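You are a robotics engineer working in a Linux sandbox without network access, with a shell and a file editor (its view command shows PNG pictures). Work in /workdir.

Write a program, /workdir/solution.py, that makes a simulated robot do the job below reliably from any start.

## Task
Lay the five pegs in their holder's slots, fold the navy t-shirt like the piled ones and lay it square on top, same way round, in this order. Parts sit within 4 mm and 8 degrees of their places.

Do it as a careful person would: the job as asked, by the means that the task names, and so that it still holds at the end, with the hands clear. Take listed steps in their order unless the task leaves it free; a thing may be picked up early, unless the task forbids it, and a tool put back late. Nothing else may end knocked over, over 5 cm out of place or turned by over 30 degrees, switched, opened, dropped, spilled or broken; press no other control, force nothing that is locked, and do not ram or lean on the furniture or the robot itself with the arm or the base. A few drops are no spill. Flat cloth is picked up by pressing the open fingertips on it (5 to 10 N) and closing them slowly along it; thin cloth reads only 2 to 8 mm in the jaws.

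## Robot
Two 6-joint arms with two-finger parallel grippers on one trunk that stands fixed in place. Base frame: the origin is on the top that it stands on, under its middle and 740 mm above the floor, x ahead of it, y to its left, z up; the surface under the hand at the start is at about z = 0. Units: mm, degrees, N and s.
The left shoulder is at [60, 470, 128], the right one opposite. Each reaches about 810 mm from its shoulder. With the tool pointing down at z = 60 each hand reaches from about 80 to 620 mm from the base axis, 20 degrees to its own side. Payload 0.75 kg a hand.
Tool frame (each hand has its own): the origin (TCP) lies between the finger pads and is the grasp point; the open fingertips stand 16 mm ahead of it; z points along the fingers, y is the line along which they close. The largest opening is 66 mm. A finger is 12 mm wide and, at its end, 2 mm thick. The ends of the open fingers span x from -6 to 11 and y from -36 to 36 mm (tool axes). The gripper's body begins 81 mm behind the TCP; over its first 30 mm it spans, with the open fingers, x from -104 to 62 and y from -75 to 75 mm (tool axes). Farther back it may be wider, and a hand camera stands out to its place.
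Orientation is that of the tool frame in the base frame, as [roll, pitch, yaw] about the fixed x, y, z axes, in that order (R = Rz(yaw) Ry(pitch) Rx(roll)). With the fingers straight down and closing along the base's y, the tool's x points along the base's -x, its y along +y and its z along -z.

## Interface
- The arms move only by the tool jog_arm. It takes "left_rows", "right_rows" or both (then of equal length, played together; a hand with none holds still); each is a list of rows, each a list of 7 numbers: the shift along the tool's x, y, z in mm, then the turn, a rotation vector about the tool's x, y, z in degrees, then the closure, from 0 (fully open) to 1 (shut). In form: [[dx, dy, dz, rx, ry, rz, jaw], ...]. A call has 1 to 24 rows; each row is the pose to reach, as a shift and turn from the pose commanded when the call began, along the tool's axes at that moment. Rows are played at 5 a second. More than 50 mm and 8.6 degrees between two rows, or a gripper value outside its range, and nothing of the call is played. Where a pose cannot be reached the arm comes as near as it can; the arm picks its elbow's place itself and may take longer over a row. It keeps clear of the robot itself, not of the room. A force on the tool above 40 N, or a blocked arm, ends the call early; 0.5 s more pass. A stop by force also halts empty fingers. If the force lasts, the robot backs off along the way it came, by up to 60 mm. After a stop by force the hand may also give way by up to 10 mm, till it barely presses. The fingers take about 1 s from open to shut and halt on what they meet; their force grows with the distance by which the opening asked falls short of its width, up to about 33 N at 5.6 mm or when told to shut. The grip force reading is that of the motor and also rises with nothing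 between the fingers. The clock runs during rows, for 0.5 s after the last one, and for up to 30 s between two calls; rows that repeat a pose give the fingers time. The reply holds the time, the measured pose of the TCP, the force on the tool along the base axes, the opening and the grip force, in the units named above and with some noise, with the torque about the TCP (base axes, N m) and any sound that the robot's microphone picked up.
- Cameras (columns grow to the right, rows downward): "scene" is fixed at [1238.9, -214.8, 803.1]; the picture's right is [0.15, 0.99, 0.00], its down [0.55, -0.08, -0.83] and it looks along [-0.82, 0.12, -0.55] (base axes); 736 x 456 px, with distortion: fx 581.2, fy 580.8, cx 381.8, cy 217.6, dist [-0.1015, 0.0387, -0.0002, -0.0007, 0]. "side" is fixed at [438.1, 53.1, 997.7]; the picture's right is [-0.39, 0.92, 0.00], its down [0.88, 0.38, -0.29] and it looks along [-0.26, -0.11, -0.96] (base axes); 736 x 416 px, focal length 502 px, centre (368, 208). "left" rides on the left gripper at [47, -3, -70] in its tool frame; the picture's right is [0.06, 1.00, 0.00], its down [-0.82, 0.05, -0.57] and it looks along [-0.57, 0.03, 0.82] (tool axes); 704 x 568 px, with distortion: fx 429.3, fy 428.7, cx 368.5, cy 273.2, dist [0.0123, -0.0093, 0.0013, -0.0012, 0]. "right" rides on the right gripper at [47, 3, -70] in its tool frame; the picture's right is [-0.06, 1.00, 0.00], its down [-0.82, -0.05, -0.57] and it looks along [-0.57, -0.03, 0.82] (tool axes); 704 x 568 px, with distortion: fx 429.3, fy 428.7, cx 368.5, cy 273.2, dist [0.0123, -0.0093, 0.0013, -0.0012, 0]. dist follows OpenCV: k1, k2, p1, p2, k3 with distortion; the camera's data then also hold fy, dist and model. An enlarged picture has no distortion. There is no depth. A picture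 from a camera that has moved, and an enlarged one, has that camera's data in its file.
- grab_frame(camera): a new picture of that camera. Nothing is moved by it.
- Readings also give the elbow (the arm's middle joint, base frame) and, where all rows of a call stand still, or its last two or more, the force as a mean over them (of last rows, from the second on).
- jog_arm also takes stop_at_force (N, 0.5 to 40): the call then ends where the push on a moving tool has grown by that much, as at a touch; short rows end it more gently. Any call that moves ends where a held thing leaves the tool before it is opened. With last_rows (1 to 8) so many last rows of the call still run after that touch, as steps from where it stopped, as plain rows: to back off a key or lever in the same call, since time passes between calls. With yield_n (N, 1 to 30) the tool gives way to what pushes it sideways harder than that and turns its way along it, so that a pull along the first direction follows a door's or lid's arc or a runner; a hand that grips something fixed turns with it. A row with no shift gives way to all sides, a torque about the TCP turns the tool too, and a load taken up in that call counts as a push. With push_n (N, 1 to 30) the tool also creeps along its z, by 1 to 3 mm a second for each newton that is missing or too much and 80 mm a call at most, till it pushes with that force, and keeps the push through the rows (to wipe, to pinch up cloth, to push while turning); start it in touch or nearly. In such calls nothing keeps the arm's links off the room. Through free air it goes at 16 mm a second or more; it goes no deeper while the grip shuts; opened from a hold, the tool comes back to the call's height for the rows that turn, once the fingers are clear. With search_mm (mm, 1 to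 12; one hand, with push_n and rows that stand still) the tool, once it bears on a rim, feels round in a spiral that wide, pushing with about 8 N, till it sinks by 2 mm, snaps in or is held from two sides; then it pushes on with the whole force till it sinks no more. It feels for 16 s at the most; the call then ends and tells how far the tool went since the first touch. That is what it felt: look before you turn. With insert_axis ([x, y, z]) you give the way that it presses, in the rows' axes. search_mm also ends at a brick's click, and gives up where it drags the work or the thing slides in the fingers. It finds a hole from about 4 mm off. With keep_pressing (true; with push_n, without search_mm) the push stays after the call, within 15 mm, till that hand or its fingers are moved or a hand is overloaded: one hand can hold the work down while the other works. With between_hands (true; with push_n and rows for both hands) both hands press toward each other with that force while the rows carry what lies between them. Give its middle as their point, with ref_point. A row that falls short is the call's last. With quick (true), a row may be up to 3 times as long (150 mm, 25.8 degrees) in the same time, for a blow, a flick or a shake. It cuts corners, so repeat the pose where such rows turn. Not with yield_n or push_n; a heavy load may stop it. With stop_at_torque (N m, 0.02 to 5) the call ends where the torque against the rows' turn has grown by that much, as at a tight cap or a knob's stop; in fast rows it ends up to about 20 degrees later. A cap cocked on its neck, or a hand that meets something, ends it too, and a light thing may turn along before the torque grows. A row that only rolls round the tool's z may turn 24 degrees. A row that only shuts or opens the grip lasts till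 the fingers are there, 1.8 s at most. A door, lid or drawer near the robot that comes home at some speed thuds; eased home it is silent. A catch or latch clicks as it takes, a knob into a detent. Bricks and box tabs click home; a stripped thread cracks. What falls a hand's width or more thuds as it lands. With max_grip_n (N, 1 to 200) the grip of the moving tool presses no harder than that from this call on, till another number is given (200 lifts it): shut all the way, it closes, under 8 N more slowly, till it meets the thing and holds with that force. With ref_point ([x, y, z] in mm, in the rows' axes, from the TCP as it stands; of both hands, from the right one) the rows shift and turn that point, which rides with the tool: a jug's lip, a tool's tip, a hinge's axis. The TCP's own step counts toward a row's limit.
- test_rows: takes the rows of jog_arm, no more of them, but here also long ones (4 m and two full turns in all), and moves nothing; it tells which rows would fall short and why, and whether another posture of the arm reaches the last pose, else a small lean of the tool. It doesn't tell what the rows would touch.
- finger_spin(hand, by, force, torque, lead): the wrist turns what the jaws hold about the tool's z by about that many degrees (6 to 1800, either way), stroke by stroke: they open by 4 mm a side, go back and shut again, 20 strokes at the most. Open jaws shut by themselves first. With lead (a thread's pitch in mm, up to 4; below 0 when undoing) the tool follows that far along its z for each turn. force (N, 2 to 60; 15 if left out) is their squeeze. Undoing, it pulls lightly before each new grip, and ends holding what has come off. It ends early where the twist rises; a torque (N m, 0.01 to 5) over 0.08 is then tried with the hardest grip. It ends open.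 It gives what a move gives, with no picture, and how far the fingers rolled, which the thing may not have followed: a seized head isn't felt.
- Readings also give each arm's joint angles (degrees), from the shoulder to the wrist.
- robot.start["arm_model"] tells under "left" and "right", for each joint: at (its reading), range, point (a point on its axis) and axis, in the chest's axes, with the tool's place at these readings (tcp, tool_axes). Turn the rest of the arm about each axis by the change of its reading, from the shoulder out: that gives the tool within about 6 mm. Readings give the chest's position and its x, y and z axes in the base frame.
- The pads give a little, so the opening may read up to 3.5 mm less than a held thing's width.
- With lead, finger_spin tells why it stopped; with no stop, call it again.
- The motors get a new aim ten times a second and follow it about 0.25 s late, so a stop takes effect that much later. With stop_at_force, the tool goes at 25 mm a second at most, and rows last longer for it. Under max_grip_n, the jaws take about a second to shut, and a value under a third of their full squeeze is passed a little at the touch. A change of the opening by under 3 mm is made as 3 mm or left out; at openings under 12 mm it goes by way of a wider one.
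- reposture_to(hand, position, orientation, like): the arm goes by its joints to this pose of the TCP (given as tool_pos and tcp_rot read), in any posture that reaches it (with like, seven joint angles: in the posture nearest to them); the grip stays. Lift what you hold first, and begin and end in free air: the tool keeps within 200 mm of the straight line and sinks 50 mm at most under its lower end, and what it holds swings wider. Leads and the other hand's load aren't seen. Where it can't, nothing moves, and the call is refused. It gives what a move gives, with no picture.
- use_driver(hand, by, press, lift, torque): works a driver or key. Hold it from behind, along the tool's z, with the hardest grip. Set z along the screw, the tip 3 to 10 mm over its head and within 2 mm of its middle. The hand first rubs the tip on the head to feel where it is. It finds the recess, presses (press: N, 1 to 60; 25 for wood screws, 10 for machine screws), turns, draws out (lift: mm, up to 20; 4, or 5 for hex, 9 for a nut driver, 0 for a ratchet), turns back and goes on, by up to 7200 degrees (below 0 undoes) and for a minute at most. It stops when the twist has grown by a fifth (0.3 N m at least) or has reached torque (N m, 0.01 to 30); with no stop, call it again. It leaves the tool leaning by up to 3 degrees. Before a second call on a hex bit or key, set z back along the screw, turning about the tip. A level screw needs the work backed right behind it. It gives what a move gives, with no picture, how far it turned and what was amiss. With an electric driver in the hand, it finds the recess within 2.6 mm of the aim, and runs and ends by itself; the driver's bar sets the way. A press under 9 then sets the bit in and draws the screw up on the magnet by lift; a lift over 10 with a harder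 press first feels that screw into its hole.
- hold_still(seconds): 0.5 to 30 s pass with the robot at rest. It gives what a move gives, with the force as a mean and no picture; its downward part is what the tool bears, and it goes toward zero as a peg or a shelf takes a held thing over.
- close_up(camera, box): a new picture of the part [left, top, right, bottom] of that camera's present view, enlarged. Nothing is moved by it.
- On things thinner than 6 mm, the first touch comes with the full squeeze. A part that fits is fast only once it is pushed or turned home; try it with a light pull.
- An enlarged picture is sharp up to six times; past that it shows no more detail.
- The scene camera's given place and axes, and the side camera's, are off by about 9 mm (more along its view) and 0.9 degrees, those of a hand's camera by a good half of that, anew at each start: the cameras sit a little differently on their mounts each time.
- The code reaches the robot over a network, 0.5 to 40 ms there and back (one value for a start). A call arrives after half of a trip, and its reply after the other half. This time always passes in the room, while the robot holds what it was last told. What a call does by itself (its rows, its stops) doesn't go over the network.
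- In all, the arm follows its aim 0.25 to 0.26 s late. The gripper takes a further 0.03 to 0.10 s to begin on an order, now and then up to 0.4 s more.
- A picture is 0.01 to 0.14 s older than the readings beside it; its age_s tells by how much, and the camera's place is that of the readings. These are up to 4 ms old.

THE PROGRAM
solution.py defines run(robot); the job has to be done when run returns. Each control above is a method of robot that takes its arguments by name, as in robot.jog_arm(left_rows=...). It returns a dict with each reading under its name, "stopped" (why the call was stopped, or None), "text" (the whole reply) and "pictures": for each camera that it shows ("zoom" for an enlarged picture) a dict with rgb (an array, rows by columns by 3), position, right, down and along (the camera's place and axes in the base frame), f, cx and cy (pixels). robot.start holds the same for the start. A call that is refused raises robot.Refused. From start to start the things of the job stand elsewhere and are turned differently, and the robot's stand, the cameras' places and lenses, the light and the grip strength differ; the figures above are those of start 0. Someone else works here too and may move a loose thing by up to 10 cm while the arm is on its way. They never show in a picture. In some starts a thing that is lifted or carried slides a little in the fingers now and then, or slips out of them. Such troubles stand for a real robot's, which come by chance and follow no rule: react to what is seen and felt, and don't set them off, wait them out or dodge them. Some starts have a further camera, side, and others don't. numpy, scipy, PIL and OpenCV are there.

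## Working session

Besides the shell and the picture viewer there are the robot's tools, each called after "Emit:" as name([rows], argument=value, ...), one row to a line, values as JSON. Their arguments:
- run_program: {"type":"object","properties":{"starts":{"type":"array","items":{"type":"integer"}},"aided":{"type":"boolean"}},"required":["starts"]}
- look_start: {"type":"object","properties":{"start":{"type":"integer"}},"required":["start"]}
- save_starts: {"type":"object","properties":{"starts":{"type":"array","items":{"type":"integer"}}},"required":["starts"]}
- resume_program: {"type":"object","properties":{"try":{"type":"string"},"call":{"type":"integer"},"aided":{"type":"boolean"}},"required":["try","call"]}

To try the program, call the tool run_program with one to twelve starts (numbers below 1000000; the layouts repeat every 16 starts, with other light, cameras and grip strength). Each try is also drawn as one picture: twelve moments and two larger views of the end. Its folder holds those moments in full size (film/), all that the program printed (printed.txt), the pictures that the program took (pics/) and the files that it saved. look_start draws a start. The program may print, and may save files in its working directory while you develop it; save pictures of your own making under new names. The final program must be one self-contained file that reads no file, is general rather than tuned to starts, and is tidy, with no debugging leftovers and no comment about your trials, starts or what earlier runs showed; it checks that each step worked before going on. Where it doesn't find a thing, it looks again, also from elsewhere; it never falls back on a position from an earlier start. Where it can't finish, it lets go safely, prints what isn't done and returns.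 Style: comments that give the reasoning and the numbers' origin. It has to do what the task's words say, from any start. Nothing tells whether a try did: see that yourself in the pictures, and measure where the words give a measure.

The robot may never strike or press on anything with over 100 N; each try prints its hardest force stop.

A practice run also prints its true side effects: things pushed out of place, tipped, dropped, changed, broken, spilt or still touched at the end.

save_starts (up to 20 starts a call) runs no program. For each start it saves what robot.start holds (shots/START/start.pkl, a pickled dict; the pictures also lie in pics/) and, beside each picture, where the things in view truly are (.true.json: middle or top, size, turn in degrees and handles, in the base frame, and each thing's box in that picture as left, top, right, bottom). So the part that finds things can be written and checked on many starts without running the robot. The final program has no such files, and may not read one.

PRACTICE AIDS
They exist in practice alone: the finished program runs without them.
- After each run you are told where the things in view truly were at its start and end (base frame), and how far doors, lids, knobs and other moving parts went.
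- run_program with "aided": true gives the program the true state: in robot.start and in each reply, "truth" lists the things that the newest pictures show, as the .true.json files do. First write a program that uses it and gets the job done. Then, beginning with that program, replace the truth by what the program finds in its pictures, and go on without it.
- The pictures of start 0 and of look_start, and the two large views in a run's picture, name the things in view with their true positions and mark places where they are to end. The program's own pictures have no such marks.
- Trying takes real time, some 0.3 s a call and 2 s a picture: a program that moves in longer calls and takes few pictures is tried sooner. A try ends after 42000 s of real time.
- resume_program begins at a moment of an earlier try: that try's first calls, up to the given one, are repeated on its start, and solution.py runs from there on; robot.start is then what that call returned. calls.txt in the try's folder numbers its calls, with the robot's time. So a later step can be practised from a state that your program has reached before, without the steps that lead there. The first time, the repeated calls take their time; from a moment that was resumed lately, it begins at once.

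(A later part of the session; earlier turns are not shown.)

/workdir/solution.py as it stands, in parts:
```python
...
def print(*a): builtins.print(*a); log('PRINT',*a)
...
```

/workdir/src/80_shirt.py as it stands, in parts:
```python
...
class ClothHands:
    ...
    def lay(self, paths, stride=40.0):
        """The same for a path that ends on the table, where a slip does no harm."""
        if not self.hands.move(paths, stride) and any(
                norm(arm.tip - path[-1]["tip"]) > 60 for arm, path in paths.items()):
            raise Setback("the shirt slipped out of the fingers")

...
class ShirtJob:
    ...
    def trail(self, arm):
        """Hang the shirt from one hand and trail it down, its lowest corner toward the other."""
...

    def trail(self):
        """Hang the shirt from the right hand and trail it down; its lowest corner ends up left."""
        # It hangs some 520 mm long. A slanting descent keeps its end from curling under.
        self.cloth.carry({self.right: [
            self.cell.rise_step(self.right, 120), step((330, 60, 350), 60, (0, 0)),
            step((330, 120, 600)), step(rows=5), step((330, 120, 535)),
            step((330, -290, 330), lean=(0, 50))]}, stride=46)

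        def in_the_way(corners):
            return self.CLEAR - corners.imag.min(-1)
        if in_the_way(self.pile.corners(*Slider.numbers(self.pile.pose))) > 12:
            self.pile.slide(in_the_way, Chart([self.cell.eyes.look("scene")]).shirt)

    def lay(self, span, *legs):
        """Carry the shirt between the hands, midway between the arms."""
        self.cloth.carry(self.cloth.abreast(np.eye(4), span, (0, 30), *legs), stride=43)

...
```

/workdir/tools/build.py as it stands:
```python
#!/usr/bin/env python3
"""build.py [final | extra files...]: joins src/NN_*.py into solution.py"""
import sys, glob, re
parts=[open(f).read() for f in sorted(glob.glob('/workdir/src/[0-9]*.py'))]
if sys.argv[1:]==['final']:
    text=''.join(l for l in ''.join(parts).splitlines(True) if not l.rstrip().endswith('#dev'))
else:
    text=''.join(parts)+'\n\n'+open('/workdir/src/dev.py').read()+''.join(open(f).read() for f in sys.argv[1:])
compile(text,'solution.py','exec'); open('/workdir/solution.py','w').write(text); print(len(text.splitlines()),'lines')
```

```bash
cd /workdir && python3 - <<'E'
p='src/80_shirt.py'; s=open(p).read()
i=s.index('    def trail(self):'); j=s.index('    def lay(self, span, *legs):')
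s=s[:i]+s[j:]; open(p,'w').write(s)
E
cat > tools/lint.py <<'E'
#!/usr/bin/env python3
"""duplicate methods, unknown names/attributes, wrong argument counts, unused things, long lines"""
import ast,sys,builtins,collections
src=open('/workdir/solution.py').read(); T=ast.parse(src); defs=collections.defaultdict(list); attrs=set(); names=set(dir(builtins))
for c in ast.walk(T):
    if isinstance(c,ast.ClassDef):
        seen=set()
        for f in c.body:
            if isinstance(f,ast.FunctionDef):
                if f.name in seen: print('DUP',c.name,f.name)
                seen.add(f.name); defs[f.name].append((f,not any(getattr(d,'id','')=='staticmethod' for d in f.decorator_list)))
    if isinstance(c,(ast.FunctionDef,ast.ClassDef)): names.add(c.name); attrs.add(c.name)
    if isinstance(c,ast.Name) and isinstance(c.ctx,ast.Store): names.add(c.id); attrs.add(c.id)
    if isinstance(c,ast.arg): names.add(c.arg)
    if isinstance(c,ast.alias): names.add(c.asname or c.name)
    if isinstance(c,ast.ExceptHandler) and c.name: names.add(c.name)
    if isinstance(c,ast.Attribute) and isinstance(c.ctx,ast.Store): attrs.add(c.attr)
top={f.name:f for f in T.body if isinstance(f,ast.FunctionDef)}
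def fits(f,skip,c):
    if any(isinstance(a,ast.Starred) for a in c.args) or any(k.arg is None for k in c.keywords): return True
    A=[a.arg for a in f.args.args][skip:]; need=A[:len(A)-len(f.args.defaults)]; kw=[k.arg for k in c.keywords]
    return (len(c.args)<=len(A) or f.args.vararg) and all(n in kw for n in need[len(c.args):]) and (f.args.kwarg or all(k in A+[a.arg for a in f.args.kwonlyargs] for k in kw))
used=set()
for c in ast.walk(T):
    if isinstance(c,ast.Name) and isinstance(c.ctx,ast.Load):
        used.add(c.id)
        if c.id not in names: print('NAME',c.id,c.lineno)
    if isinstance(c,ast.Attribute):
        if isinstance(c.ctx,ast.Load): used.add(c.attr)
        b=ast.unparse(c.value)
        if b.split('.')[-1] in('self','cloth','cell','hands','pile','arm','eyes','chart','job','Pile','Chart') and c.attr not in attrs and not c.attr.startswith('__'): print('ATTR',b,c.attr,c.lineno)
    if isinstance(c,ast.Call):
        if isinstance(c.func,ast.Attribute) and c.func.attr in defs and ast.unparse(c.func.value).split('.')[-1] in('self','cloth','cell','hands','pile','arm','eyes','chart','job','holder','view'):
            if not any(fits(f,m,c) for f,m in defs[c.func.attr]): print('ARGS',c.func.attr,c.lineno)
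        if isinstance(c.func,ast.Name) and c.func.id in top and not fits(top[c.func.id],0,c): print('ARGS',c.func.id,c.lineno)
if 'all' in sys.argv:
    for n in [*defs,*top,*[a for a in attrs if a.isupper()]]:
        if n not in used and not n.startswith('__') and n!='run': print('UNUSED',n)
    for i,l in enumerate(src.split('\n')):
        if len(l)>100: print('LONG',i+1,len(l))
E
python3 tools/build.py && python3 tools/lint.py; grep -v "^    \(t=\|pic\)\|^friction" runs/054_start12/log.txt | sed 's/array//g; s/  */ /g' | cut -c1-170 | sed -n '/CAL/,/SAVED state/p' | head -90
```

```text
2282 lines
CAL left [-0.8 0.3 -0.3 1.7 -3.2 -2. 0. -0. 0. -0.2 -0.3 -0. -1.3 -0.8 0.3 2.6 6.4 -4.8 0.3 -0.1 -0.3] [0.25, -0.6299999952316284] True
CAL right [-0.8 0.5 -0.1 0.6 0.2 -3.9 -0. -0.1 0. -0.2 -0.7 -0. 0.7 1.5 1.3 0.5 -1.4 8.2 -0.1 -0.1 -0.4] [0.23999999463558197, -0.6399999856948853] True
CAL scene [-6.2 1.5 -4.1 0.4 -0.4 0.3] [0.2800000011920929, -0.7400000095367432] False
CAL peg [ 290.5 -103.5 158.4] [3, 4, 1] err [ 4.5 -0.5]
CAL peg [392.1 -90.3 149.4] [6, 4, 1] err [ 5.1 -1.3]
CAL peg [409.1 3.1 150. ] [7, 3, 1] err [ 6.1 -1.9]
CAL peg [499.5 -51.7 -74.3] [6, 3, 1] err [ 4.5 -2.7]
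CAL peg [520.1 48.4 87.4] [6, 2, 1] err [ 6.1 -2.6]
CAL holder [ 290.3 -222.1 94.8] [2, 6, 1] err [ 4.3 -1.1]
CAL peg [ 3644.4 -1229.6 1098.9] [0, 0, 0] err [ 3149.4 -1180.6]
filled [False, False, False, False, False] [ 290.6 -222.1 0. ] 94.8 TRUE 
peg [ 290.5 -103.3 0. ] 158 right (2.9871964023851065, 338.3546053691024, 0, 0)
 sighted [ 290.5 -104. 0. ] 158.5 ('err', ([ 4.5, -1. ]), -0.5)
 in hand 0.87 0.94 [0.7 0.2 3.9] [-0.1 0.1 0.4]
 in hand 0.85 0.96 [-0.3 0.1 -0.6] [0. 0.9 0. ]
 holder [ 0.9 -0.3 -0.3] [0.1 0. 0. ]
 dip [-0.6 -0.7 -1. ] 0.8
 slot 4 0.89 [37.1 -1.3 1.8] [-38.7 3.5 0.1]
filled [False, False, False, False, np.True_] [ 290.1 -219. 0. ] 93.5 TRUE 0,69,z14,t0
peg [392.4 -89.2 0. ] 150 right (2.984235577653725, 329.5140899279378, 0, 0)
 sighted [392.3 -91. 0. ] 149.5 ('err', ([ 5.3, -2. ]), -0.5)
 in hand 0.87 0.95 [0.4 0.2 2.2] [-0.1 0.3 0.5]
 in hand 0.85 0.96 [-0. 0.2 -0.3] [ 0. 0.7 -0. ]
 holder [-0.1 -0.4 0.2] [ 0.3 0. -0. ]
 dip [-0.4 0. -0.6] 0.5
 slot 0 0.86 [39. -1.5 -0.2] [-37. -2.8 -0.8]
 slot 4 0.89 [37.2 -1.2 1.7] [-38.6 3.8 1.4]
filled [np.True_, False, False, False, np.True_] [ 290.9 -218.2 0. ] 93.9 TRUE -1,69,z14,t0 2,-69,z14,t0
peg [409.3 5.1 0. ] 149 right (18.106341416228663, 329.41786476035804, 0, 5)
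 sighted [409.8 3.1 0. ] 150.3 ('err', ([ 6.8, -1.9]), -0.7)
 in hand 0.8 0.77 [-1.7 -0.7 11. ] [ 0. 17.6 1.3]
 aside [410. -40.]
 slot 0 0.8 [39.1 -0.9 0.6] [-36.8 -3.4 -2. ]
 slot 4 0.87 [37.7 -1.4 2.1] [-38.1 3.8 0.8]
filled [np.True_, False, False, False, np.True_] [ 291.3 -218.6 0. ] 93.9 TRUE -1,69,z14,t0 2,-69,z14,t0
peg [408.7 -39.5 0. ] 150 right (3.0174733509558775, 330.2923211009716, 0, 0)
 sighted [409.3 -40.4 0. ] 150.3 ('err', ([ 5.3, -2.4]), -0.7)
 in hand 0.83 0.92 [-0.6 -0.4 7.2] [-0. 9.9 1.9]
 in hand 0.85 0.98 [ 1.8 0.6 -3.9] [-0. -7.9 -1.4]
 holder [ 0.2 -0.1 0. ] [0.1 0.2 0. ]
 dip [-0.7 -0.4 -0.1] -0.1
 slot 0 0.86 [39.1 -1.4 -0.1] [-36.9 -3. -0.9]
 slot 3 0.89 [36.2 -0.4 0.1] [-39.3 -2.1 8.4]
 slot 4 0.89 [37.4 -1.2 1.8] [-38.5 3.5 0.1]
filled [np.True_, False, False, np.False_, np.True_] [ 291. -215.9 0. ] 92.7 TRUE -1,69,z14,t0 1,-69,z14,t0 -1,32,z18,t7
 slot 0 0.87 [38.7 -0.9 0.6] [-37.3 -1.3 1.4]
 slot 3 0.9 [36.1 -0.4 -0.1] [-39.3 -1.9 9.3]
 slot 4 0.9 [37.4 -1.3 1.1] [-38.5 3.6 0.9]
filled [np.True_, False, False, np.False_, np.True_] [ 291. -215.9 0. ] 92.7 TRUE -1,69,z14,t0 1,-69,z14,t0 -1,32,z18,t7
 slot 0 0.83 [39. -0.9 0.7] [-37. -1.5 1. ]
 slot 3 0.89 [36. -0.4 0.1] [-39.4 -1.9 9.2]
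 slot 4 0.89 [37.4 -1.3 1.3] [-38.4 3.8 0.6]
filled [np.True_, False, False, np.False_, np.True_] [ 291. -215.9 0. ] 92.7 TRUE -1,69,z14,t0 1,-69,z14,t0 -1,32,z18,t7
peg [ 258.2 -219.2 10.5] -87 right (2.035875905086846, 93.11667795348646, 0, 0)
 sighted [ 259.7 -220. 10.5] -86.4 ('err', ([ 4.7, -2. ]), -0.4)
 in hand 0.89 0.93 [-2.5 0.1 0.9] [ 0. -4.5 2.3]
 in hand 0.88 0.9 [ 0.1 0.2 -0.2] [ 0.1 -0.2 -0. ]
 holder [-0.1 -0.6 0. ] [ 0.2 -0.1 0.1]
 dip [-1.3 -0.8 -3.8] 3.6
 dip [-0.8 -0.5 -0.5] 0.4
 slot 0 0.87 [39. -1.4 -0.2] [-37. -2.6 -0.8]
 slot 1 0.87 [37.5 -1. -1.5] [-38.1 3.4 4.3]
 slot 4 0.9 [37.3 -1.2 1.9] [-38.5 3.8 1.2]
filled [np.True_, np.False_, False, False, np.True_] [ 293.5 -213.2 0. ] 93.2 TRUE 0,69,z14,t0 1,-69,z14,t0 0,-33,z14,t0
 slot 0 0.87 [38.7 -0.9 0.5] [-37.3 -1.1 1.2]
 slot 1 0.88 [37.8 -0.2 0.3] [-38.1 2.7 2.8]
 slot 4 0.91 [37.4 -1.3 1.4] [-38.5 3.8 1.1]
filled [np.True_, np.True_, False, False, np.True_] [ 293.5 -213.2 0. ] 93.2 TRUE 0,69,z14,t0 1,-69,z14,t0 0,-33,z14,t0
peg [500. -50.4 0. ] -74 right (16.949345064759175, -74.33359203738411, -15, 0)
 sighted [499.2 -51.3 0. ] -74.3 ('err', ([ 4.2, -2.3]), -0.3)
 in hand 0.87 0.95 [-0.1 -0.2 5.4] [-0. 0.9 -0.5]
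 in hand 0.78 0.81 [-1.9 -0.6 5.4] [ 0.2 11.7 1.5]
 holder not seen
 aside [440. -70.]
 slot 0 0.86 [38.3 -0.8 0.2] [-37.6 -1.5 3.8]
 slot 1 0.89 [38. -0.4 1.6] [-37.9 3.3 0.4]
 slot 4 0.93 [37.3 -0.3 -0.1] [-38.6 3.9 0.9]
filled [np.True_, np.True_, False, False, np.True_] [ 293.7 -213.1 0. ] 93.1 TRUE 0,69,z14,t0 1,-69,z14,t0 0,-33,z14,t0
peg [442.4 -68.4 0. ] 92 right (2.1507918221623954, 92.43203765392329, 0, 0)
 sighted [442.6 -69.1 0. ] 93.5 ('err', ([ 5.6, -1.1]), -0.5)
 in hand 0.9 0.94 [-0.2 -0. 3.1] [-0. -0.3 0.6]
 in hand 0.86 0.96 [-0.2 -0. -0.3] [ 0. -0.6 -0. ]
 holder [ 0.2 -0. -0.5] [ 0.1 -0. 0.1]
 dip [-4.8 -2.2 -2.4] 3.2
 slot 0 0.86 [39. -1.3 -0.1] [-37. -2.9 -1.2]
 slot 1 0.87 [37.3 -1. -1.5] [-38.2 3.7 4.8]
 slot 3 0.9 [-40.2 -2.9 10.1] [35.7 -4.6 8.6]
 slot 4 0.89 [37.4 -1.1 1.5] [-38.5 3.9 1.2]
filled [np.True_, np.False_, False, np.False_, np.True_] [ 293.8 -212.6 0. ] 93.1 TRUE 0,70,z14,t0 0,-68,z14,t0 -2,30,z23,t0 0,-32,z14,t0
 slot 0 0.87 [38.6 -0.9 0.5] [-37.4 -1.1 1.2]
```

```bash
cd /workdir && sed -n 60,364p src/50_pegs.py
```

```text
                found = find_holder(self.eyes.look("scene"), sizes=(8, 8, 8, 1.5, 1.5, 5))
            else:
                found = find_holder(self.cell.look_at(next(places), 260))
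            self.holder = found and flat(found[0][:2, 3], yaw_of(found[0]))
        else:
            raise Setback("the holder is not to be seen")
        if all(self.filled):
            return
        self.loose = []
        self.scene = self.eyes.look("scene")
        for view in views + [self.scene]:
            self.note_pegs(view)
        for place in self.SIDE_LOOKS:
            if self.loose:
                return
            self.note_pegs(self.cell.look_at(place, 260), least=0.3)
        if not self.loose:
            raise Setback("no loose peg is to be seen")

    def inspect_slots(self):
        """View the holder from two sides, or from all four if a peg seems to sit high.

        Each view is placed by the holder itself. Returns none if that has gone.
        """
        self.cell.rest(self.cell.left)
        views = []
        yaws = sorted((yaw_of(self.holder) + turn for turn in range(0, 360, 90)),
                      key=lambda yaw: abs(wrap(yaw - self.right.aim["yaw"])))
        for yaw in yaws:
            centre = self.holder[:2, 3]
            pose_step = vantage(self.right, centre, 170, wrap(yaw - self.right.bearing(centre)))
            if not pose_step:
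                continue
            view = self.cell.view_from(self.right, pose_step)
            seen = self.sight_holder(view)
            if seen is None:
                continue
            if not views or norm(seen[:2, 3] - centre) > 6:
                views, self.holder = [], flat(seen[:2, 3], yaw_of(seen))
            view.pose = self.holder @ inverse(seen) @ view.pose
            views.append(view)
            if len(views) > 1:
                heights = [self.height_in_slot(views, number) for number in range(len(self.filled))]
                # An end on the rim is 7.4 mm up; seated, a peg rocks by 1.6 mm on its spring.
                self.filled = [height is not None and height < 4.2 for height in heights]
                log("filled", self.filled, self.holder[:3, 3], round(yaw_of(self.holder), 1), truth_slots())  #dev
                if self.filled.count(False) == heights.count(None):
                    break
        return views if len(views) > 1 else None

    def sight_holder(self, view):
        """The holder's pose in a view, turned so that its slots keep their numbers."""
        sizes = (4, 4, 3, 0.5, 0.5, 2)
        found = fit_holder(view, self.holder, sizes) or find_holder(view, self.holder)
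        if not found:
            return None
        return nudged(found[0], (0, 0, 0, 0, 0, 180 * (found[0][:2, 0] @ self.holder[:2, 0] < 0)))

    def height_in_slot(self, views, number):
        """How far the higher end of the slot's peg is off the floor; None without a peg."""
        slot = self.slot(number)
        patches = [PegPatch(view, carry(slot, (0, 0, PEG_TOP)), 60, lowest=10) for view in views]
        patches = [patch for patch in patches if patch.judge(slot)[0] > 0.25]
        if len(patches) < 2:
            return None
        pose = max((fit_peg(patches, self.slot(number, turn), (4, 4, 4, 0, 6, 6))
                    for turn in (0, 180)),
                   key=lambda pose: sum(sum(patch.judge(pose)) for patch in patches))
        ends = carry(inverse(slot) @ pose, [(-38, 0, 0), (38, 0, 0)])
        seen = np.mean([patch.judge(pose)[0] for patch in patches])
        log("  slot", number, round(seen, 2), ends[0], ends[1])  #dev
        inside = np.all(np.abs(ends[:, :2]) < [(42.5, 4), (42.5, 9)])
        return np.abs(ends[:, 2]).max() if seen > 0.55 and inside else np.inf

    def pegs_in(self, view, least):
        """The pegs in a view, but for those that are seated."""
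        taken = [self.slot(number)[:2, 3] for number in np.flatnonzero(self.filled)]
        for pose, _ in find_pegs(view, least):
            if self.over_holder(pose[:2, 3], 15):
                # It lies between the holder's floor and its rim, not on the table.
                height = (SLOT_FLOOR + RIM) / 2
                place = view.locate(view.project(carry(pose, (0, 0, 10))), height + 10)[0]
                if self.over_holder(place):
                    if view is self.scene:
                        continue  # too slanting a view to tell a seated peg from another
                    pose = flat(place, yaw_of(pose), height)
            if all(norm(pose[:2, 3] - place) > 14 for place in taken):
                yield pose

    def note_pegs(self, view, least=0.5):
        for pose in self.pegs_in(view, least):
            if all(norm(pose[:2, 3] - other[:2, 3]) > 14 for other in self.loose):
                self.loose.append(pose)

    def peg_in_hand(self, view, expected):
        """The peg's pose in the tool frame, or None if the picture does not make it plain."""
        if not 12 < view.camera.arm.width < 24:
            raise Setback("the fingers hold no peg")
        pose = view.tool @ expected
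        patch = PegPatch(view, carry(pose, (0, 0, 10)), pale=True)
        for _ in range(3):
            pose = fit_peg([patch], pose, (8, 1, 3, 0.5, 5, 2))
        seen, clear = patch.judge(pose)
        change = inverse(view.tool @ expected) @ pose  #dev
        log("  in hand", round(seen, 2), round(clear, 2), change[:3, 3], turn_of(change))  #dev
        return inverse(view.tool) @ pose if seen > 0.72 and clear > 0.88 else None

    # ---- choosing

    def best_grip(self, arm, peg):
        """The cheapest way to take the peg across its waist, as (cost, yaw, pitch, roll).

        A lean along the peg does no harm; one across it rolls the peg in the fingers.
        """
        place = peg[:2, 3]
        grips = sorted((abs(pitch + 1) + 3 * abs(roll) + abs(wrap(yaw - arm.bearing(place))) / 40,
                        yaw, pitch, roll)
                       for yaw in (yaw_of(peg), yaw_of(peg) + 180)
                       for pitch in range(-35, 36, 5) for roll in range(-15, 16, 5))
        for cost, yaw, pitch, roll in grips:
            lean = pitch * toward(yaw) + roll * toward(yaw + 90)
            grip_place = place - self.GRIP_OFFSET * toward(yaw)
            if all(arm.reaches(tool_pose(at_height(grip_place, z), yaw, lean)) for z in (3, 40)):
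                return cost, yaw, pitch, roll
        return None

    def move_one(self):
        def trouble(peg):
            tries = sum(norm(peg[:2, 3] - place) < 20 for place in self.tried)
            return tries - self.over_holder(peg[:2, 3]), norm(peg[:2, 3] - self.holder[:2, 3])
        peg = min(self.loose, key=trouble)
        self.tried.append(peg[:2, 3])
        grips = {arm: self.best_grip(arm, peg) for arm in self.hands.both}
        costs = {arm: grip[0] + (22 if arm is self.cell.left else 0)
                 for arm, grip in grips.items() if grip}
        if not costs:
            raise Setback("a peg is out of reach")
        arm = min(costs, key=costs.get)
        log("peg", peg[:3, 3], round(yaw_of(peg)), arm.name, grips[arm])  #dev
        self.cell.rest(self.hands.other(arm))
        expected = self.pick(arm, peg)
        held = self.peg_in_hand(self.eyes.look(arm.name), expected)
        # A peg that is badly held, or by the left hand, is laid down and taken anew.
        if held is None or arm is not self.right or not self.seat(held):
            self.lay_aside(arm, expected if held is None else held, peg)

    def slot_path(self, held, number, turn):
        """The tool's poses to look at the slot, hover over it, dip into it and slide home.

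        The prongs go in first, 6 mm clear of the slot's end, and then slide up to that end;
        from there the nose cannot miss.
        """
        def tool(gap, height):
            prongs = frame((gap - SLOT_SIZE[0] / 2, 0, RIM - SLOT_FLOOR + height),
                           (0, -self.TILT, 0))
            return (self.slot(number, turn) @ prongs @ frame((PEG_LENGTH / 2, 0, -PEG_BOTTOM))
                    @ inverse(held))
        hover = tool(6, 5)
        look = hover.copy()
        look[:3, 3] += (carry(self.slot(number), (0, 0, RIM - SLOT_FLOOR))
                        - carry(hover, TIP + 60 * SIGHT_LINE))
        return look, hover, tool(6, -5.5), tool(0, -5.5)

    def choose_slot(self, held):
        """An empty slot and the way round that the hand reaches with least roll of the wrist."""
        choices = []
        for number, turn in itertools.product(range(len(self.filled)), (0, 180)):
            tools = self.slot_path(held, number, turn)
            roll = abs(self.right.joints_for(tools[-1])[5])
            if not self.filled[number] and roll < 155 and all(map(self.right.reaches, tools)):
                choices.append((roll // 30, number, turn))
        return min(choices)[1:] if choices else None

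    def near_cloth(self, places, radius):
        ring = radius * np.array([(0, 0)] + [toward(angle) for angle in range(0, 360, 30)])
        grid = at_height(np.asarray(places)[:, None, :2] + ring, 10)
        return self.scene.sample(self.scene.navy, grid).max(1) > 0.5

    # ---- handling

    def pick(self, arm, peg):
        """Take the peg; returns the pose that it should now have in the tool frame."""
        self.hands.go(arm, self.cell.rise_step(arm))
        for _ in range(3):
            grip = self.best_grip(arm, peg)
            if not grip:
                raise Setback("a peg is out of reach")
            _, yaw, pitch, roll = grip
            lean = pitch * toward(yaw) + roll * toward(yaw + 90)
            # The hand stands off along its line of sight, which keeps the peg in view.
            sight = tool_pose((0, 0, 0), yaw, lean)[:3, :3] @ SIGHT_LINE
            back = peg[:3, 3] - 70 * sight
            high = at_height(back, 130 if norm(back[:2] - arm.tip[:2]) > 60 else back[2])
            self.hands.go(arm, step(high, yaw, lean, FULL_OPENING), step(back), step(rows=1))
            seen = self.sight_peg(arm, peg)
            stayed = (norm(seen[:2, 3] - peg[:2, 3]) < 20
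                      and abs(wrap(yaw_of(seen) - yaw_of(peg), 180)) < 15)
            peg = seen
            if stayed:
                break
        yaw += wrap(yaw_of(peg) - yaw, 180)
        lean = pitch * toward(yaw) + roll * toward(yaw + 90)
        height = RIM + 2.5 if self.over_holder(peg[:2, 3], 12) else self.GRIP_HEIGHT
        grip_point = at_height(peg[:2, 3] - self.GRIP_OFFSET * toward(yaw), height)
        # 32 mm leaves 7 mm on each side, and keeps off what lies next to the peg.
        self.hands.go(arm, step(grip_point + (0, 0, 18), yaw, lean, 32), stride=25)
        self.hands.settle(arm, 2.0)
        self.hands.go(arm, step(grip_point, rows=2))
        self.hands.settle(arm, 2.2, tries=2)
        self.hands.go(arm, step(opening=0))
        expected = inverse(tool_pose(arm.tip, yaw, pitch * toward(yaw))) @ peg
        expected[1, 3] = 0
        self.hands.go(arm, step(grip_point + (0, 0, 40)), stride=20)
        return expected

    def sight_peg(self, arm, peg):
        pegs = list(self.pegs_in(self.eyes.look(arm.name), least=0.3))
        if not pegs:
            raise Setback("a peg is no longer where it was")
        seen = min(pegs, key=lambda pose: norm(pose[:2, 3] - peg[:2, 3]))
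        log("  sighted", seen[:3, 3], round(yaw_of(seen), 1), truth_near(seen))  #dev
        return seen

    def travel(self, arm, tool):
        """Carry the peg low, so that it cannot fall far; 115 mm clears the heaped shirt."""
        end = step_to(tool)
        line = np.linspace(arm.aim["tip"][:2], end["tip"][:2], 30)
        line = line[np.linalg.norm(line - line[0], axis=1) > 40]
        height = 115 if len(line) and self.near_cloth(line, 30).any() else 58
        over = dict(end, tip=at_height(end["tip"], max(height, end["tip"][2])))
        self.hands.go(arm, step(at_height(arm.aim["tip"], height)), over, end, step(rows=1),
                      stride=30)

    def lay_aside(self, arm, held, peg):
        """Lay the peg on a clear spot from which the right hand takes it upright."""
        spots = np.array(list(itertools.product(range(170, 460, 30), range(-340, 61, 30))), float)
        spots = spots[~self.near_cloth(spots, 35) & ~self.near_cloth(spots, 70)]
        others = [other[:2, 3] for other in self.loose if other is not peg]
        spots = [spot for spot in spots if not self.over_holder(spot, 55)
                 and 220 < norm(spot - self.right.shoulder[:2]) < 560]
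        spots.sort(key=lambda spot: norm(spot - peg[:2, 3])
                   + sum(20 * max(0, 85 - norm(spot - other)) for other in others))
        yaw = yaw_of(arm.pose @ held)
        for spot, turn in itertools.product(spots, sorted(range(-180, 180, 30), key=abs)):
            above, down = (flat(spot, yaw + turn, z) @ inverse(held) for z in (20, 2))
            if arm.reaches(above) and arm.reaches(down):
                break
        else:
            raise Setback("there is no clear spot for a peg")
        log("  aside", spot)  #dev
        self.travel(arm, above)
        if arm.width < 12:
            raise Setback("a peg slipped out of the fingers")
        self.hands.settle(arm, 3)
        self.hands.go(arm, step_to(down), step(rows=2), stride=10)
        self.hands.go(arm, step(opening=34))
        self.hands.go(arm, self.cell.rise_step(arm, 60))

    def seat(self, held):
        """Put the held peg in a slot. False if it is still in the fingers."""
        arm = self.right
        for _ in range(4):
            choice = self.choose_slot(held)
            if not choice:
                return False
            # One camera sees both peg and holder, so its own errors drop out.
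            self.travel(arm, self.slot_path(held, *choice)[0])
            view = self.eyes.look(arm.name)
            seen = self.peg_in_hand(view, held)
            held = held if seen is None else seen
            holder = self.sight_holder(view)
            if holder is None:
                log("  holder not seen")  #dev
                return False
            moved = norm(holder[:2, 3] - self.holder[:2, 3]) > 12
            log("  holder", (inverse(self.holder) @ holder)[:3, 3], turn_of(inverse(self.holder) @ holder))  #dev
            self.holder = flat(holder[:2, 3], yaw_of(holder), holder[2, 3])
            if not moved and self.dip(*self.slot_path(held, *choice)[1:]):
                return True
        return False

    def dip(self, hover, inside, home):
        """Lower the prongs into the slot and let go. False if they land on its rim."""
        arm = self.right
        for _ in range(2):
            self.hands.go(arm, step_to(hover), stride=12)
            self.hands.settle(arm, 0.7, tries=5, axes=hover[:3, 1])
            self.hands.go(arm, step_to(inside), stride=4)
            log("  dip", arm.miss() @ hover[:3, :3], arm.miss()[2].round(1))  #dev
            if arm.miss()[2] > 3.3:
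                continue
            self.hands.go(arm, step_to(home), stride=4)
            held_width = arm.width
            self.hands.go(arm, step(opening=held_width + 9))
            # Fingers that cannot open are wedged in the slot, and would lift the holder.
            if arm.width > held_width + 5:
                self.hands.go(arm, self.cell.rise_step(arm, 55), stride=15)
                return True
            log("  wedged")  #dev
            self.hands.go(arm, step(opening=0))
            break
        self.hands.go(arm, step_to(hover), stride=12)
        return False
```

```bash
cd /workdir && grep -v "^    \(t=\|pic\)\|^friction" runs/054_start12/log.txt | sed 's/array//g; s/  */ /g' | cut -c1-170 | sed -n '/CAL/,/SAVED state/p' | sed -n '90,200p' | grep -v "^ slot"; grep -n -B12 -A8 "dip \[-4.8" runs/054_start12/log.txt | cut -c1-140
```

```text
filled [np.True_, np.True_, False, np.False_, np.True_] [ 293.8 -212.6 0. ] 93.1 TRUE 0,70,z14,t0 0,-68,z14,t0 -2,30,z23,t0 0,-32,z14,t0
filled [np.True_, np.True_, False, np.False_, np.True_] [ 293.8 -212.6 0. ] 93.1 TRUE 0,70,z14,t0 0,-68,z14,t0 -2,30,z23,t0 0,-32,z14,t0
peg [ 262.5 -212.4 10.5] 92 right (1.9932307029745715, 91.55729856950558, 0, 0)
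 sighted [ 264.1 -212. 10.5] 92.1 ('err', ([4.1, 5. ]), 0.1)
 in hand 0.87 0.94 [-4.5 -0.1 5.5] [ 0. -0.4 0.7]
 in hand 0.84 0.84 [-0. -0.4 2. ] [0.1 4.4 0.2]
 holder [-0.2 -0. -0.2] [ 0.1 -0.1 0. ]
 dip [-3.7 -1.9 -2. ] 2.7
filled [np.True_, np.False_, np.True_, False, np.True_] [ 294. -214.7 0. ] 93.0 TRUE -1,69,z14,t0 1,-69,z14,t0 0,0,z14,t0 0,-32,z14,t0
filled [np.True_, np.True_, np.True_, False, np.True_] [ 294. -214.7 0. ] 93.0 TRUE -1,69,z14,t0 1,-69,z14,t0 0,0,z14,t0 0,-32,z14,t0
peg [521.5 52.2 0. ] 85 left (22.19027452647674, 85.45822914157915, -20, 0)
 sighted [520.5 48.3 0. ] 87.6 ('err', ([ 6.5, -2.7]), -0.4)
 in hand 0.87 0.93 [ 0.3 -0. 2. ] [ 0. 2.8 -0.6]
 aside [410. -40.]
filled [np.True_, np.True_, np.True_, False, np.True_] [ 294.2 -215.1 0. ] 92.9 TRUE -1,69,z14,t0 1,-69,z14,t0 0,0,z14,t0 0,-32,z14,t0
peg [ 88.7 -616.7 0. ] -135 right (2.4133260569408583, -135.46585879984133, 0, 0)
PRINT Pegs: a peg is no longer where it was
filled [np.True_, np.True_, np.True_, False, np.True_] [ 293.2 -214.6 0. ] 92.9 TRUE -1,69,z14,t0 1,-69,z14,t0 0,0,z14,t0 0,-32,z14,t0
peg [411.9 -40.5 0. ] 88 right (1.9350598883489638, 88.07538003634387, 0, 0)
 sighted [412.8 -39. 0. ] 88.3 ('err', ([ 5.8, -1. ]), -0.7)
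 in hand 0.9 0.95 [-0.3 0.1 5.4] [-0. -0.4 1.2]
 in hand 0.86 0.94 [-0.3 -0.1 1. ] [0.1 2.1 0.2]
 holder [ 0.1 -0.8 -0.7] [ 0. -0.1 0. ]
 dip [-1.5 -0.9 0.6] -0.2
 wedged
 in hand 0.88 0.86 [-4.2 -0. -7.2] [ 0.1 12.1 -1.2]
 holder [-2.4 -1.1 0.2] [ 0.2 -0.1 -1.4]
 dip [ 0.5 -0.1 -0. ] -0.1
 wedged
 in hand 0.87 0.87 [-4.8 0.1 -7. ] [ 0.1 12.6 -0.1]
 holder [-3.4 -2. -0.1] [ 0.2 0. -0.8]
 dip [-5.7 -1.9 -8.1] 9.2
 dip [-0.3 0.6 -0.3] 0.4
 wedged
 in hand 0.87 0.87 [-4.9 -0.1 -7.3] [ 0.1 12.8 -1.2]
 holder [-2.8 -1. -0.1] [ 0.1 -0. -0.6]
 dip [-1.6 -1.2 -3.6] 3.9
 dip [ 0.5 0.6 -1. ] 0.9
 wedged
 aside [410. -40.]
filled [np.True_, np.False_, np.True_, False, np.True_] [ 299.7 -226.8 0. ] 89.2 TRUE -1,70,z14,t0 -1,-68,z14,t0 -1,1,z14,t0 0,-32,z14,t0
filled [np.True_, np.True_, np.True_, False, np.True_] [ 299.7 -226.8 0. ] 89.2 TRUE -1,70,z14,t0 -1,-68,z14,t0 -1,1,z14,t0 0,-32,z14,t0
peg [413.7 -40.5 0. ] 88 right (1.9393725467002683, 88.09800840757846, 0, 0)
 sighted [413.7 -41.6 0. ] 88.6 ('err', ([ 5.7, -0.6]), -0.4)
 in hand 0.9 0.95 [-0.8 0. 2.7] [-0. -0. 1.]
 in hand 0.86 0.92 [-0.4 -0.2 1.1] [0.1 1.9 0.2]
 holder [ 0.2 -0. -0.7] [-0. -0.1 0. ]
 dip [-0.9 0.7 0.3] -0.1
filled [np.True_, np.False_, np.True_, np.True_, np.True_] [ 300.5 -228.3 0. ] 89.0 TRUE -1,68,z14,t0 0,32,z14,t0 1,-68,z14,t0 0,0,z14,t0 1,-32,z14,t0
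filled [np.True_, np.True_, np.True_, np.True_, np.True_] [ 300.5 -228.3 0. ] 89.0 TRUE -1,68,z14,t0 0,32,z14,t0 1,-68,z14,t0 0,0,z14,t0 1,-32,z14,t0
SAVED state after call 367
280-    t=291.3 w=325 #187 n=1 r tip=[443.  -75.9   6.1] miss=[ 0.1 -0.8 -1.4] F=[-2.1 -2.2  1.3] w=32.0
281-    t=292.5 w=327 #188 n=1 r tip=[442.7 -75.9   6.6] miss=[-0.3 -0.8 -0.9] F=[ 1.2  0.3 -0.1] w=18.7
282-    t=293.4 w=327 #189 n=2 r tip=[441.8 -77.2  43.4] miss=[-1.1 -2.2 -4.1] F=[ 0.1 -0.5 -3. ] w=18.7
283-    pic 190 right
284-  in hand 0.9 0.94 [-0.2 -0.   3.1] [-0.  -0.3  0.6]
285-    t=296.5 w=332 #191 n=12 r tip=[ 262.2 -250.    63.5] miss=[0.7 2.2 1.7] F=[2.1 1.9 0.1] w=18.7
286-    pic 192 right
287-  in hand 0.86 0.96 [-0.2 -0.  -0.3] [ 0.  -0.6 -0. ]
288-  holder [ 0.2 -0.  -0.5] [ 0.1 -0.   0.1]
289-    t=298.0 w=334 #193 n=4 r tip=[ 257.2 -221.6   25.5] miss=[-2.6 -3.4 -2.8] F=[-2.6 -4.   3.8] w=18.7
290-    t=298.7 w=335 #194 n=1 r tip=[ 259.5 -218.9   27.6] miss=[-0.3 -0.7 -0.7] F=[ 0.1 -0.5 -1.5] w=18.7
291-    t=299.8 w=336 #195 n=3 r tip=[ 261.8 -213.9   21. ] miss=[2.  4.3 3.2] F=[-1.1  1.6  8. ] w=19.1
292:  dip [-4.8 -2.2 -2.4] 3.2
293-    t=300.8 w=338 #196 n=2 r tip=[ 263.2 -221.9   21.9] miss=[3.1 2.3 4.1] F=[ 1.2  2.3 -1.6] w=18.7
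294-    t=302.0 w=339 #197 n=1 r tip=[ 262.3 -222.    18. ] miss=[2.2 2.2 0.2] F=[ 0.9 -0.8  1.2] w=28.1
295-    t=303.1 w=340 #198 n=3 r tip=[ 261.  -224.6   56.7] miss=[ 0.9 -0.5  1.7] F=[-0.2 -0.4 -2.6] w=28.1
296-    t=304.8 w=341 #199 n=6 r tip=[ 296.2 -287.9  151. ] miss=[-1.7  1.4 -0.3] F=[-2.  -0.6 -1.2] w=65.9
297-    pic 200 right
298-    t=308.6 w=345 #201 n=16 r tip=[ 218.5 -217.7  151.8] miss=[ 1.1 -0.9  0.5] F=[ 0.  -1.  -1.5] w=65.9
299-    pic 202 right
300-  slot 0 0.86 [39.  -1.3 -0.1] [-37.   -2.9  -1.2]
```

Emit:
run_program(starts=[12,4], aided=true)

```text
start 12: the program ran to its end; ended at 632 s after 405 calls; force stops 0; side effects: none; picture: runs/055_start12/film.png
truly, at the start (base frame, mm): peg holder middle [286.0, -221.0, 8.0], turned 95.0 degrees; line peg middle [286.0, -103.0, 8.0], turned 159.0 degrees; line peg middle [514.0, 51.0, 8.0], turned 88.0 degrees; line peg middle [387.0, -89.0, 8.0], turned 150.0 degrees; line peg middle [495.0, -49.0, 8.0], turned -74.0 degrees; line peg middle [403.0, 5.0, 8.0], turned 151.0 degrees; navy t-shirt middle [341.0, 284.0, 26.0], its own corners (two of the hem, then the upper outer ends) [[398.0, 302.0, 6.0], [368.0, 258.0, 2.0], [334.0, 318.0, 1.0], [330.0, 139.0, 7.0]], the middle of its top edge [298.0, 250.0, 2.0], 20% lying open
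truly, at the end (base frame, mm): peg holder middle [295.0, -221.0, 8.0], turned 94.0 degrees; line peg middle [263.0, -224.0, 14.0], turned -84.0 degrees; line peg middle [294.0, -222.0, 14.0], turned 94.0 degrees; line peg middle [230.0, -227.0, 14.0], turned -82.0 degrees; line peg middle [326.0, -220.0, 14.0], turned 96.0 degrees; line peg middle [360.0, -217.0, 14.0], turned -90.0 degrees; navy t-shirt middle [340.0, -13.0, 23.0], its own corners (two of the hem, then the upper outer ends) [[370.0, 10.0, 8.0], [445.0, 153.0, 12.0], [303.0, 99.0, 1.0], [335.0, -195.0, 30.0]], the middle of its top edge [331.0, -96.0, 5.0], 25% lying open; piled t-shirt middle [337.0, 583.0, 31.0], turned 71.0 degrees; piled t-shirt middle [330.0, 593.0, 10.0], turned 69.0 degrees
Pegs: the fingers hold no peg
Shirt: the shirt's sleeves are not to be found
Not done: folding the shirt and laying it on the pile

start 4: the program ran to its end; ended at 654 s after 419 calls; force stops 0; side effects: ft pile was pushed out of place; picture: runs/055_start4/film.png
truly, at the start (base frame, mm): peg holder middle [442.0, -390.0, 8.0], turned 133.0 degrees; line peg middle [513.0, -246.0, 8.0], turned -153.0 degrees; line peg middle [468.0, -163.0, 8.0], turned -87.0 degrees; line peg middle [259.0, -343.0, 8.0], turned 92.0 degrees; line peg middle [266.0, -222.0, 8.0], turned -152.0 degrees; line peg middle [388.0, -229.0, 8.0], turned -36.0 degrees; navy t-shirt middle [306.0, 82.0, 27.0], its own corners (two of the hem, then the upper outer ends) [[361.0, 106.0, 6.0], [336.0, 60.0, 2.0], [296.0, 116.0, 1.0], [309.0, -63.0, 7.0]], the middle of its top edge [266.0, 44.0, 2.0], 20% lying open; piled t-shirt middle [252.0, 294.0, 31.0], turned 101.0 degrees; piled t-shirt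 middle [238.0, 293.0, 10.0], turned 98.0 degrees
truly, at the end (base frame, mm): peg holder middle [441.0, -390.0, 8.0], turned 134.0 degrees; line peg middle [491.0, -344.0, 14.0], turned 135.0 degrees; line peg middle [417.0, -414.0, 14.0], turned 133.0 degrees; line peg middle [441.0, -389.0, 14.0], turned -47.0 degrees; line peg middle [392.0, -438.0, 14.0], turned 134.0 degrees; line peg middle [464.0, -366.0, 14.0], turned -46.0 degrees; navy t-shirt middle [307.0, 269.0, 53.0], its own corners (two of the hem, then the upper outer ends) [[272.0, 156.0, 10.0], [240.0, 365.0, 29.0], [265.0, 248.0, 50.0], [241.0, 281.0, 59.0]], the middle of its top edge [176.0, 265.0, 24.0], 34% lying open; piled t-shirt middle [307.0, 264.0, 31.0], turned 97.0 degrees; piled t-shirt middle [294.0, 269.0, 10.0], turned 95.0 degrees
Shirt: the pile is not to be seen
Stopped: the pile is not to be seen
Not done: folding the shirt and laying it on the pile
```

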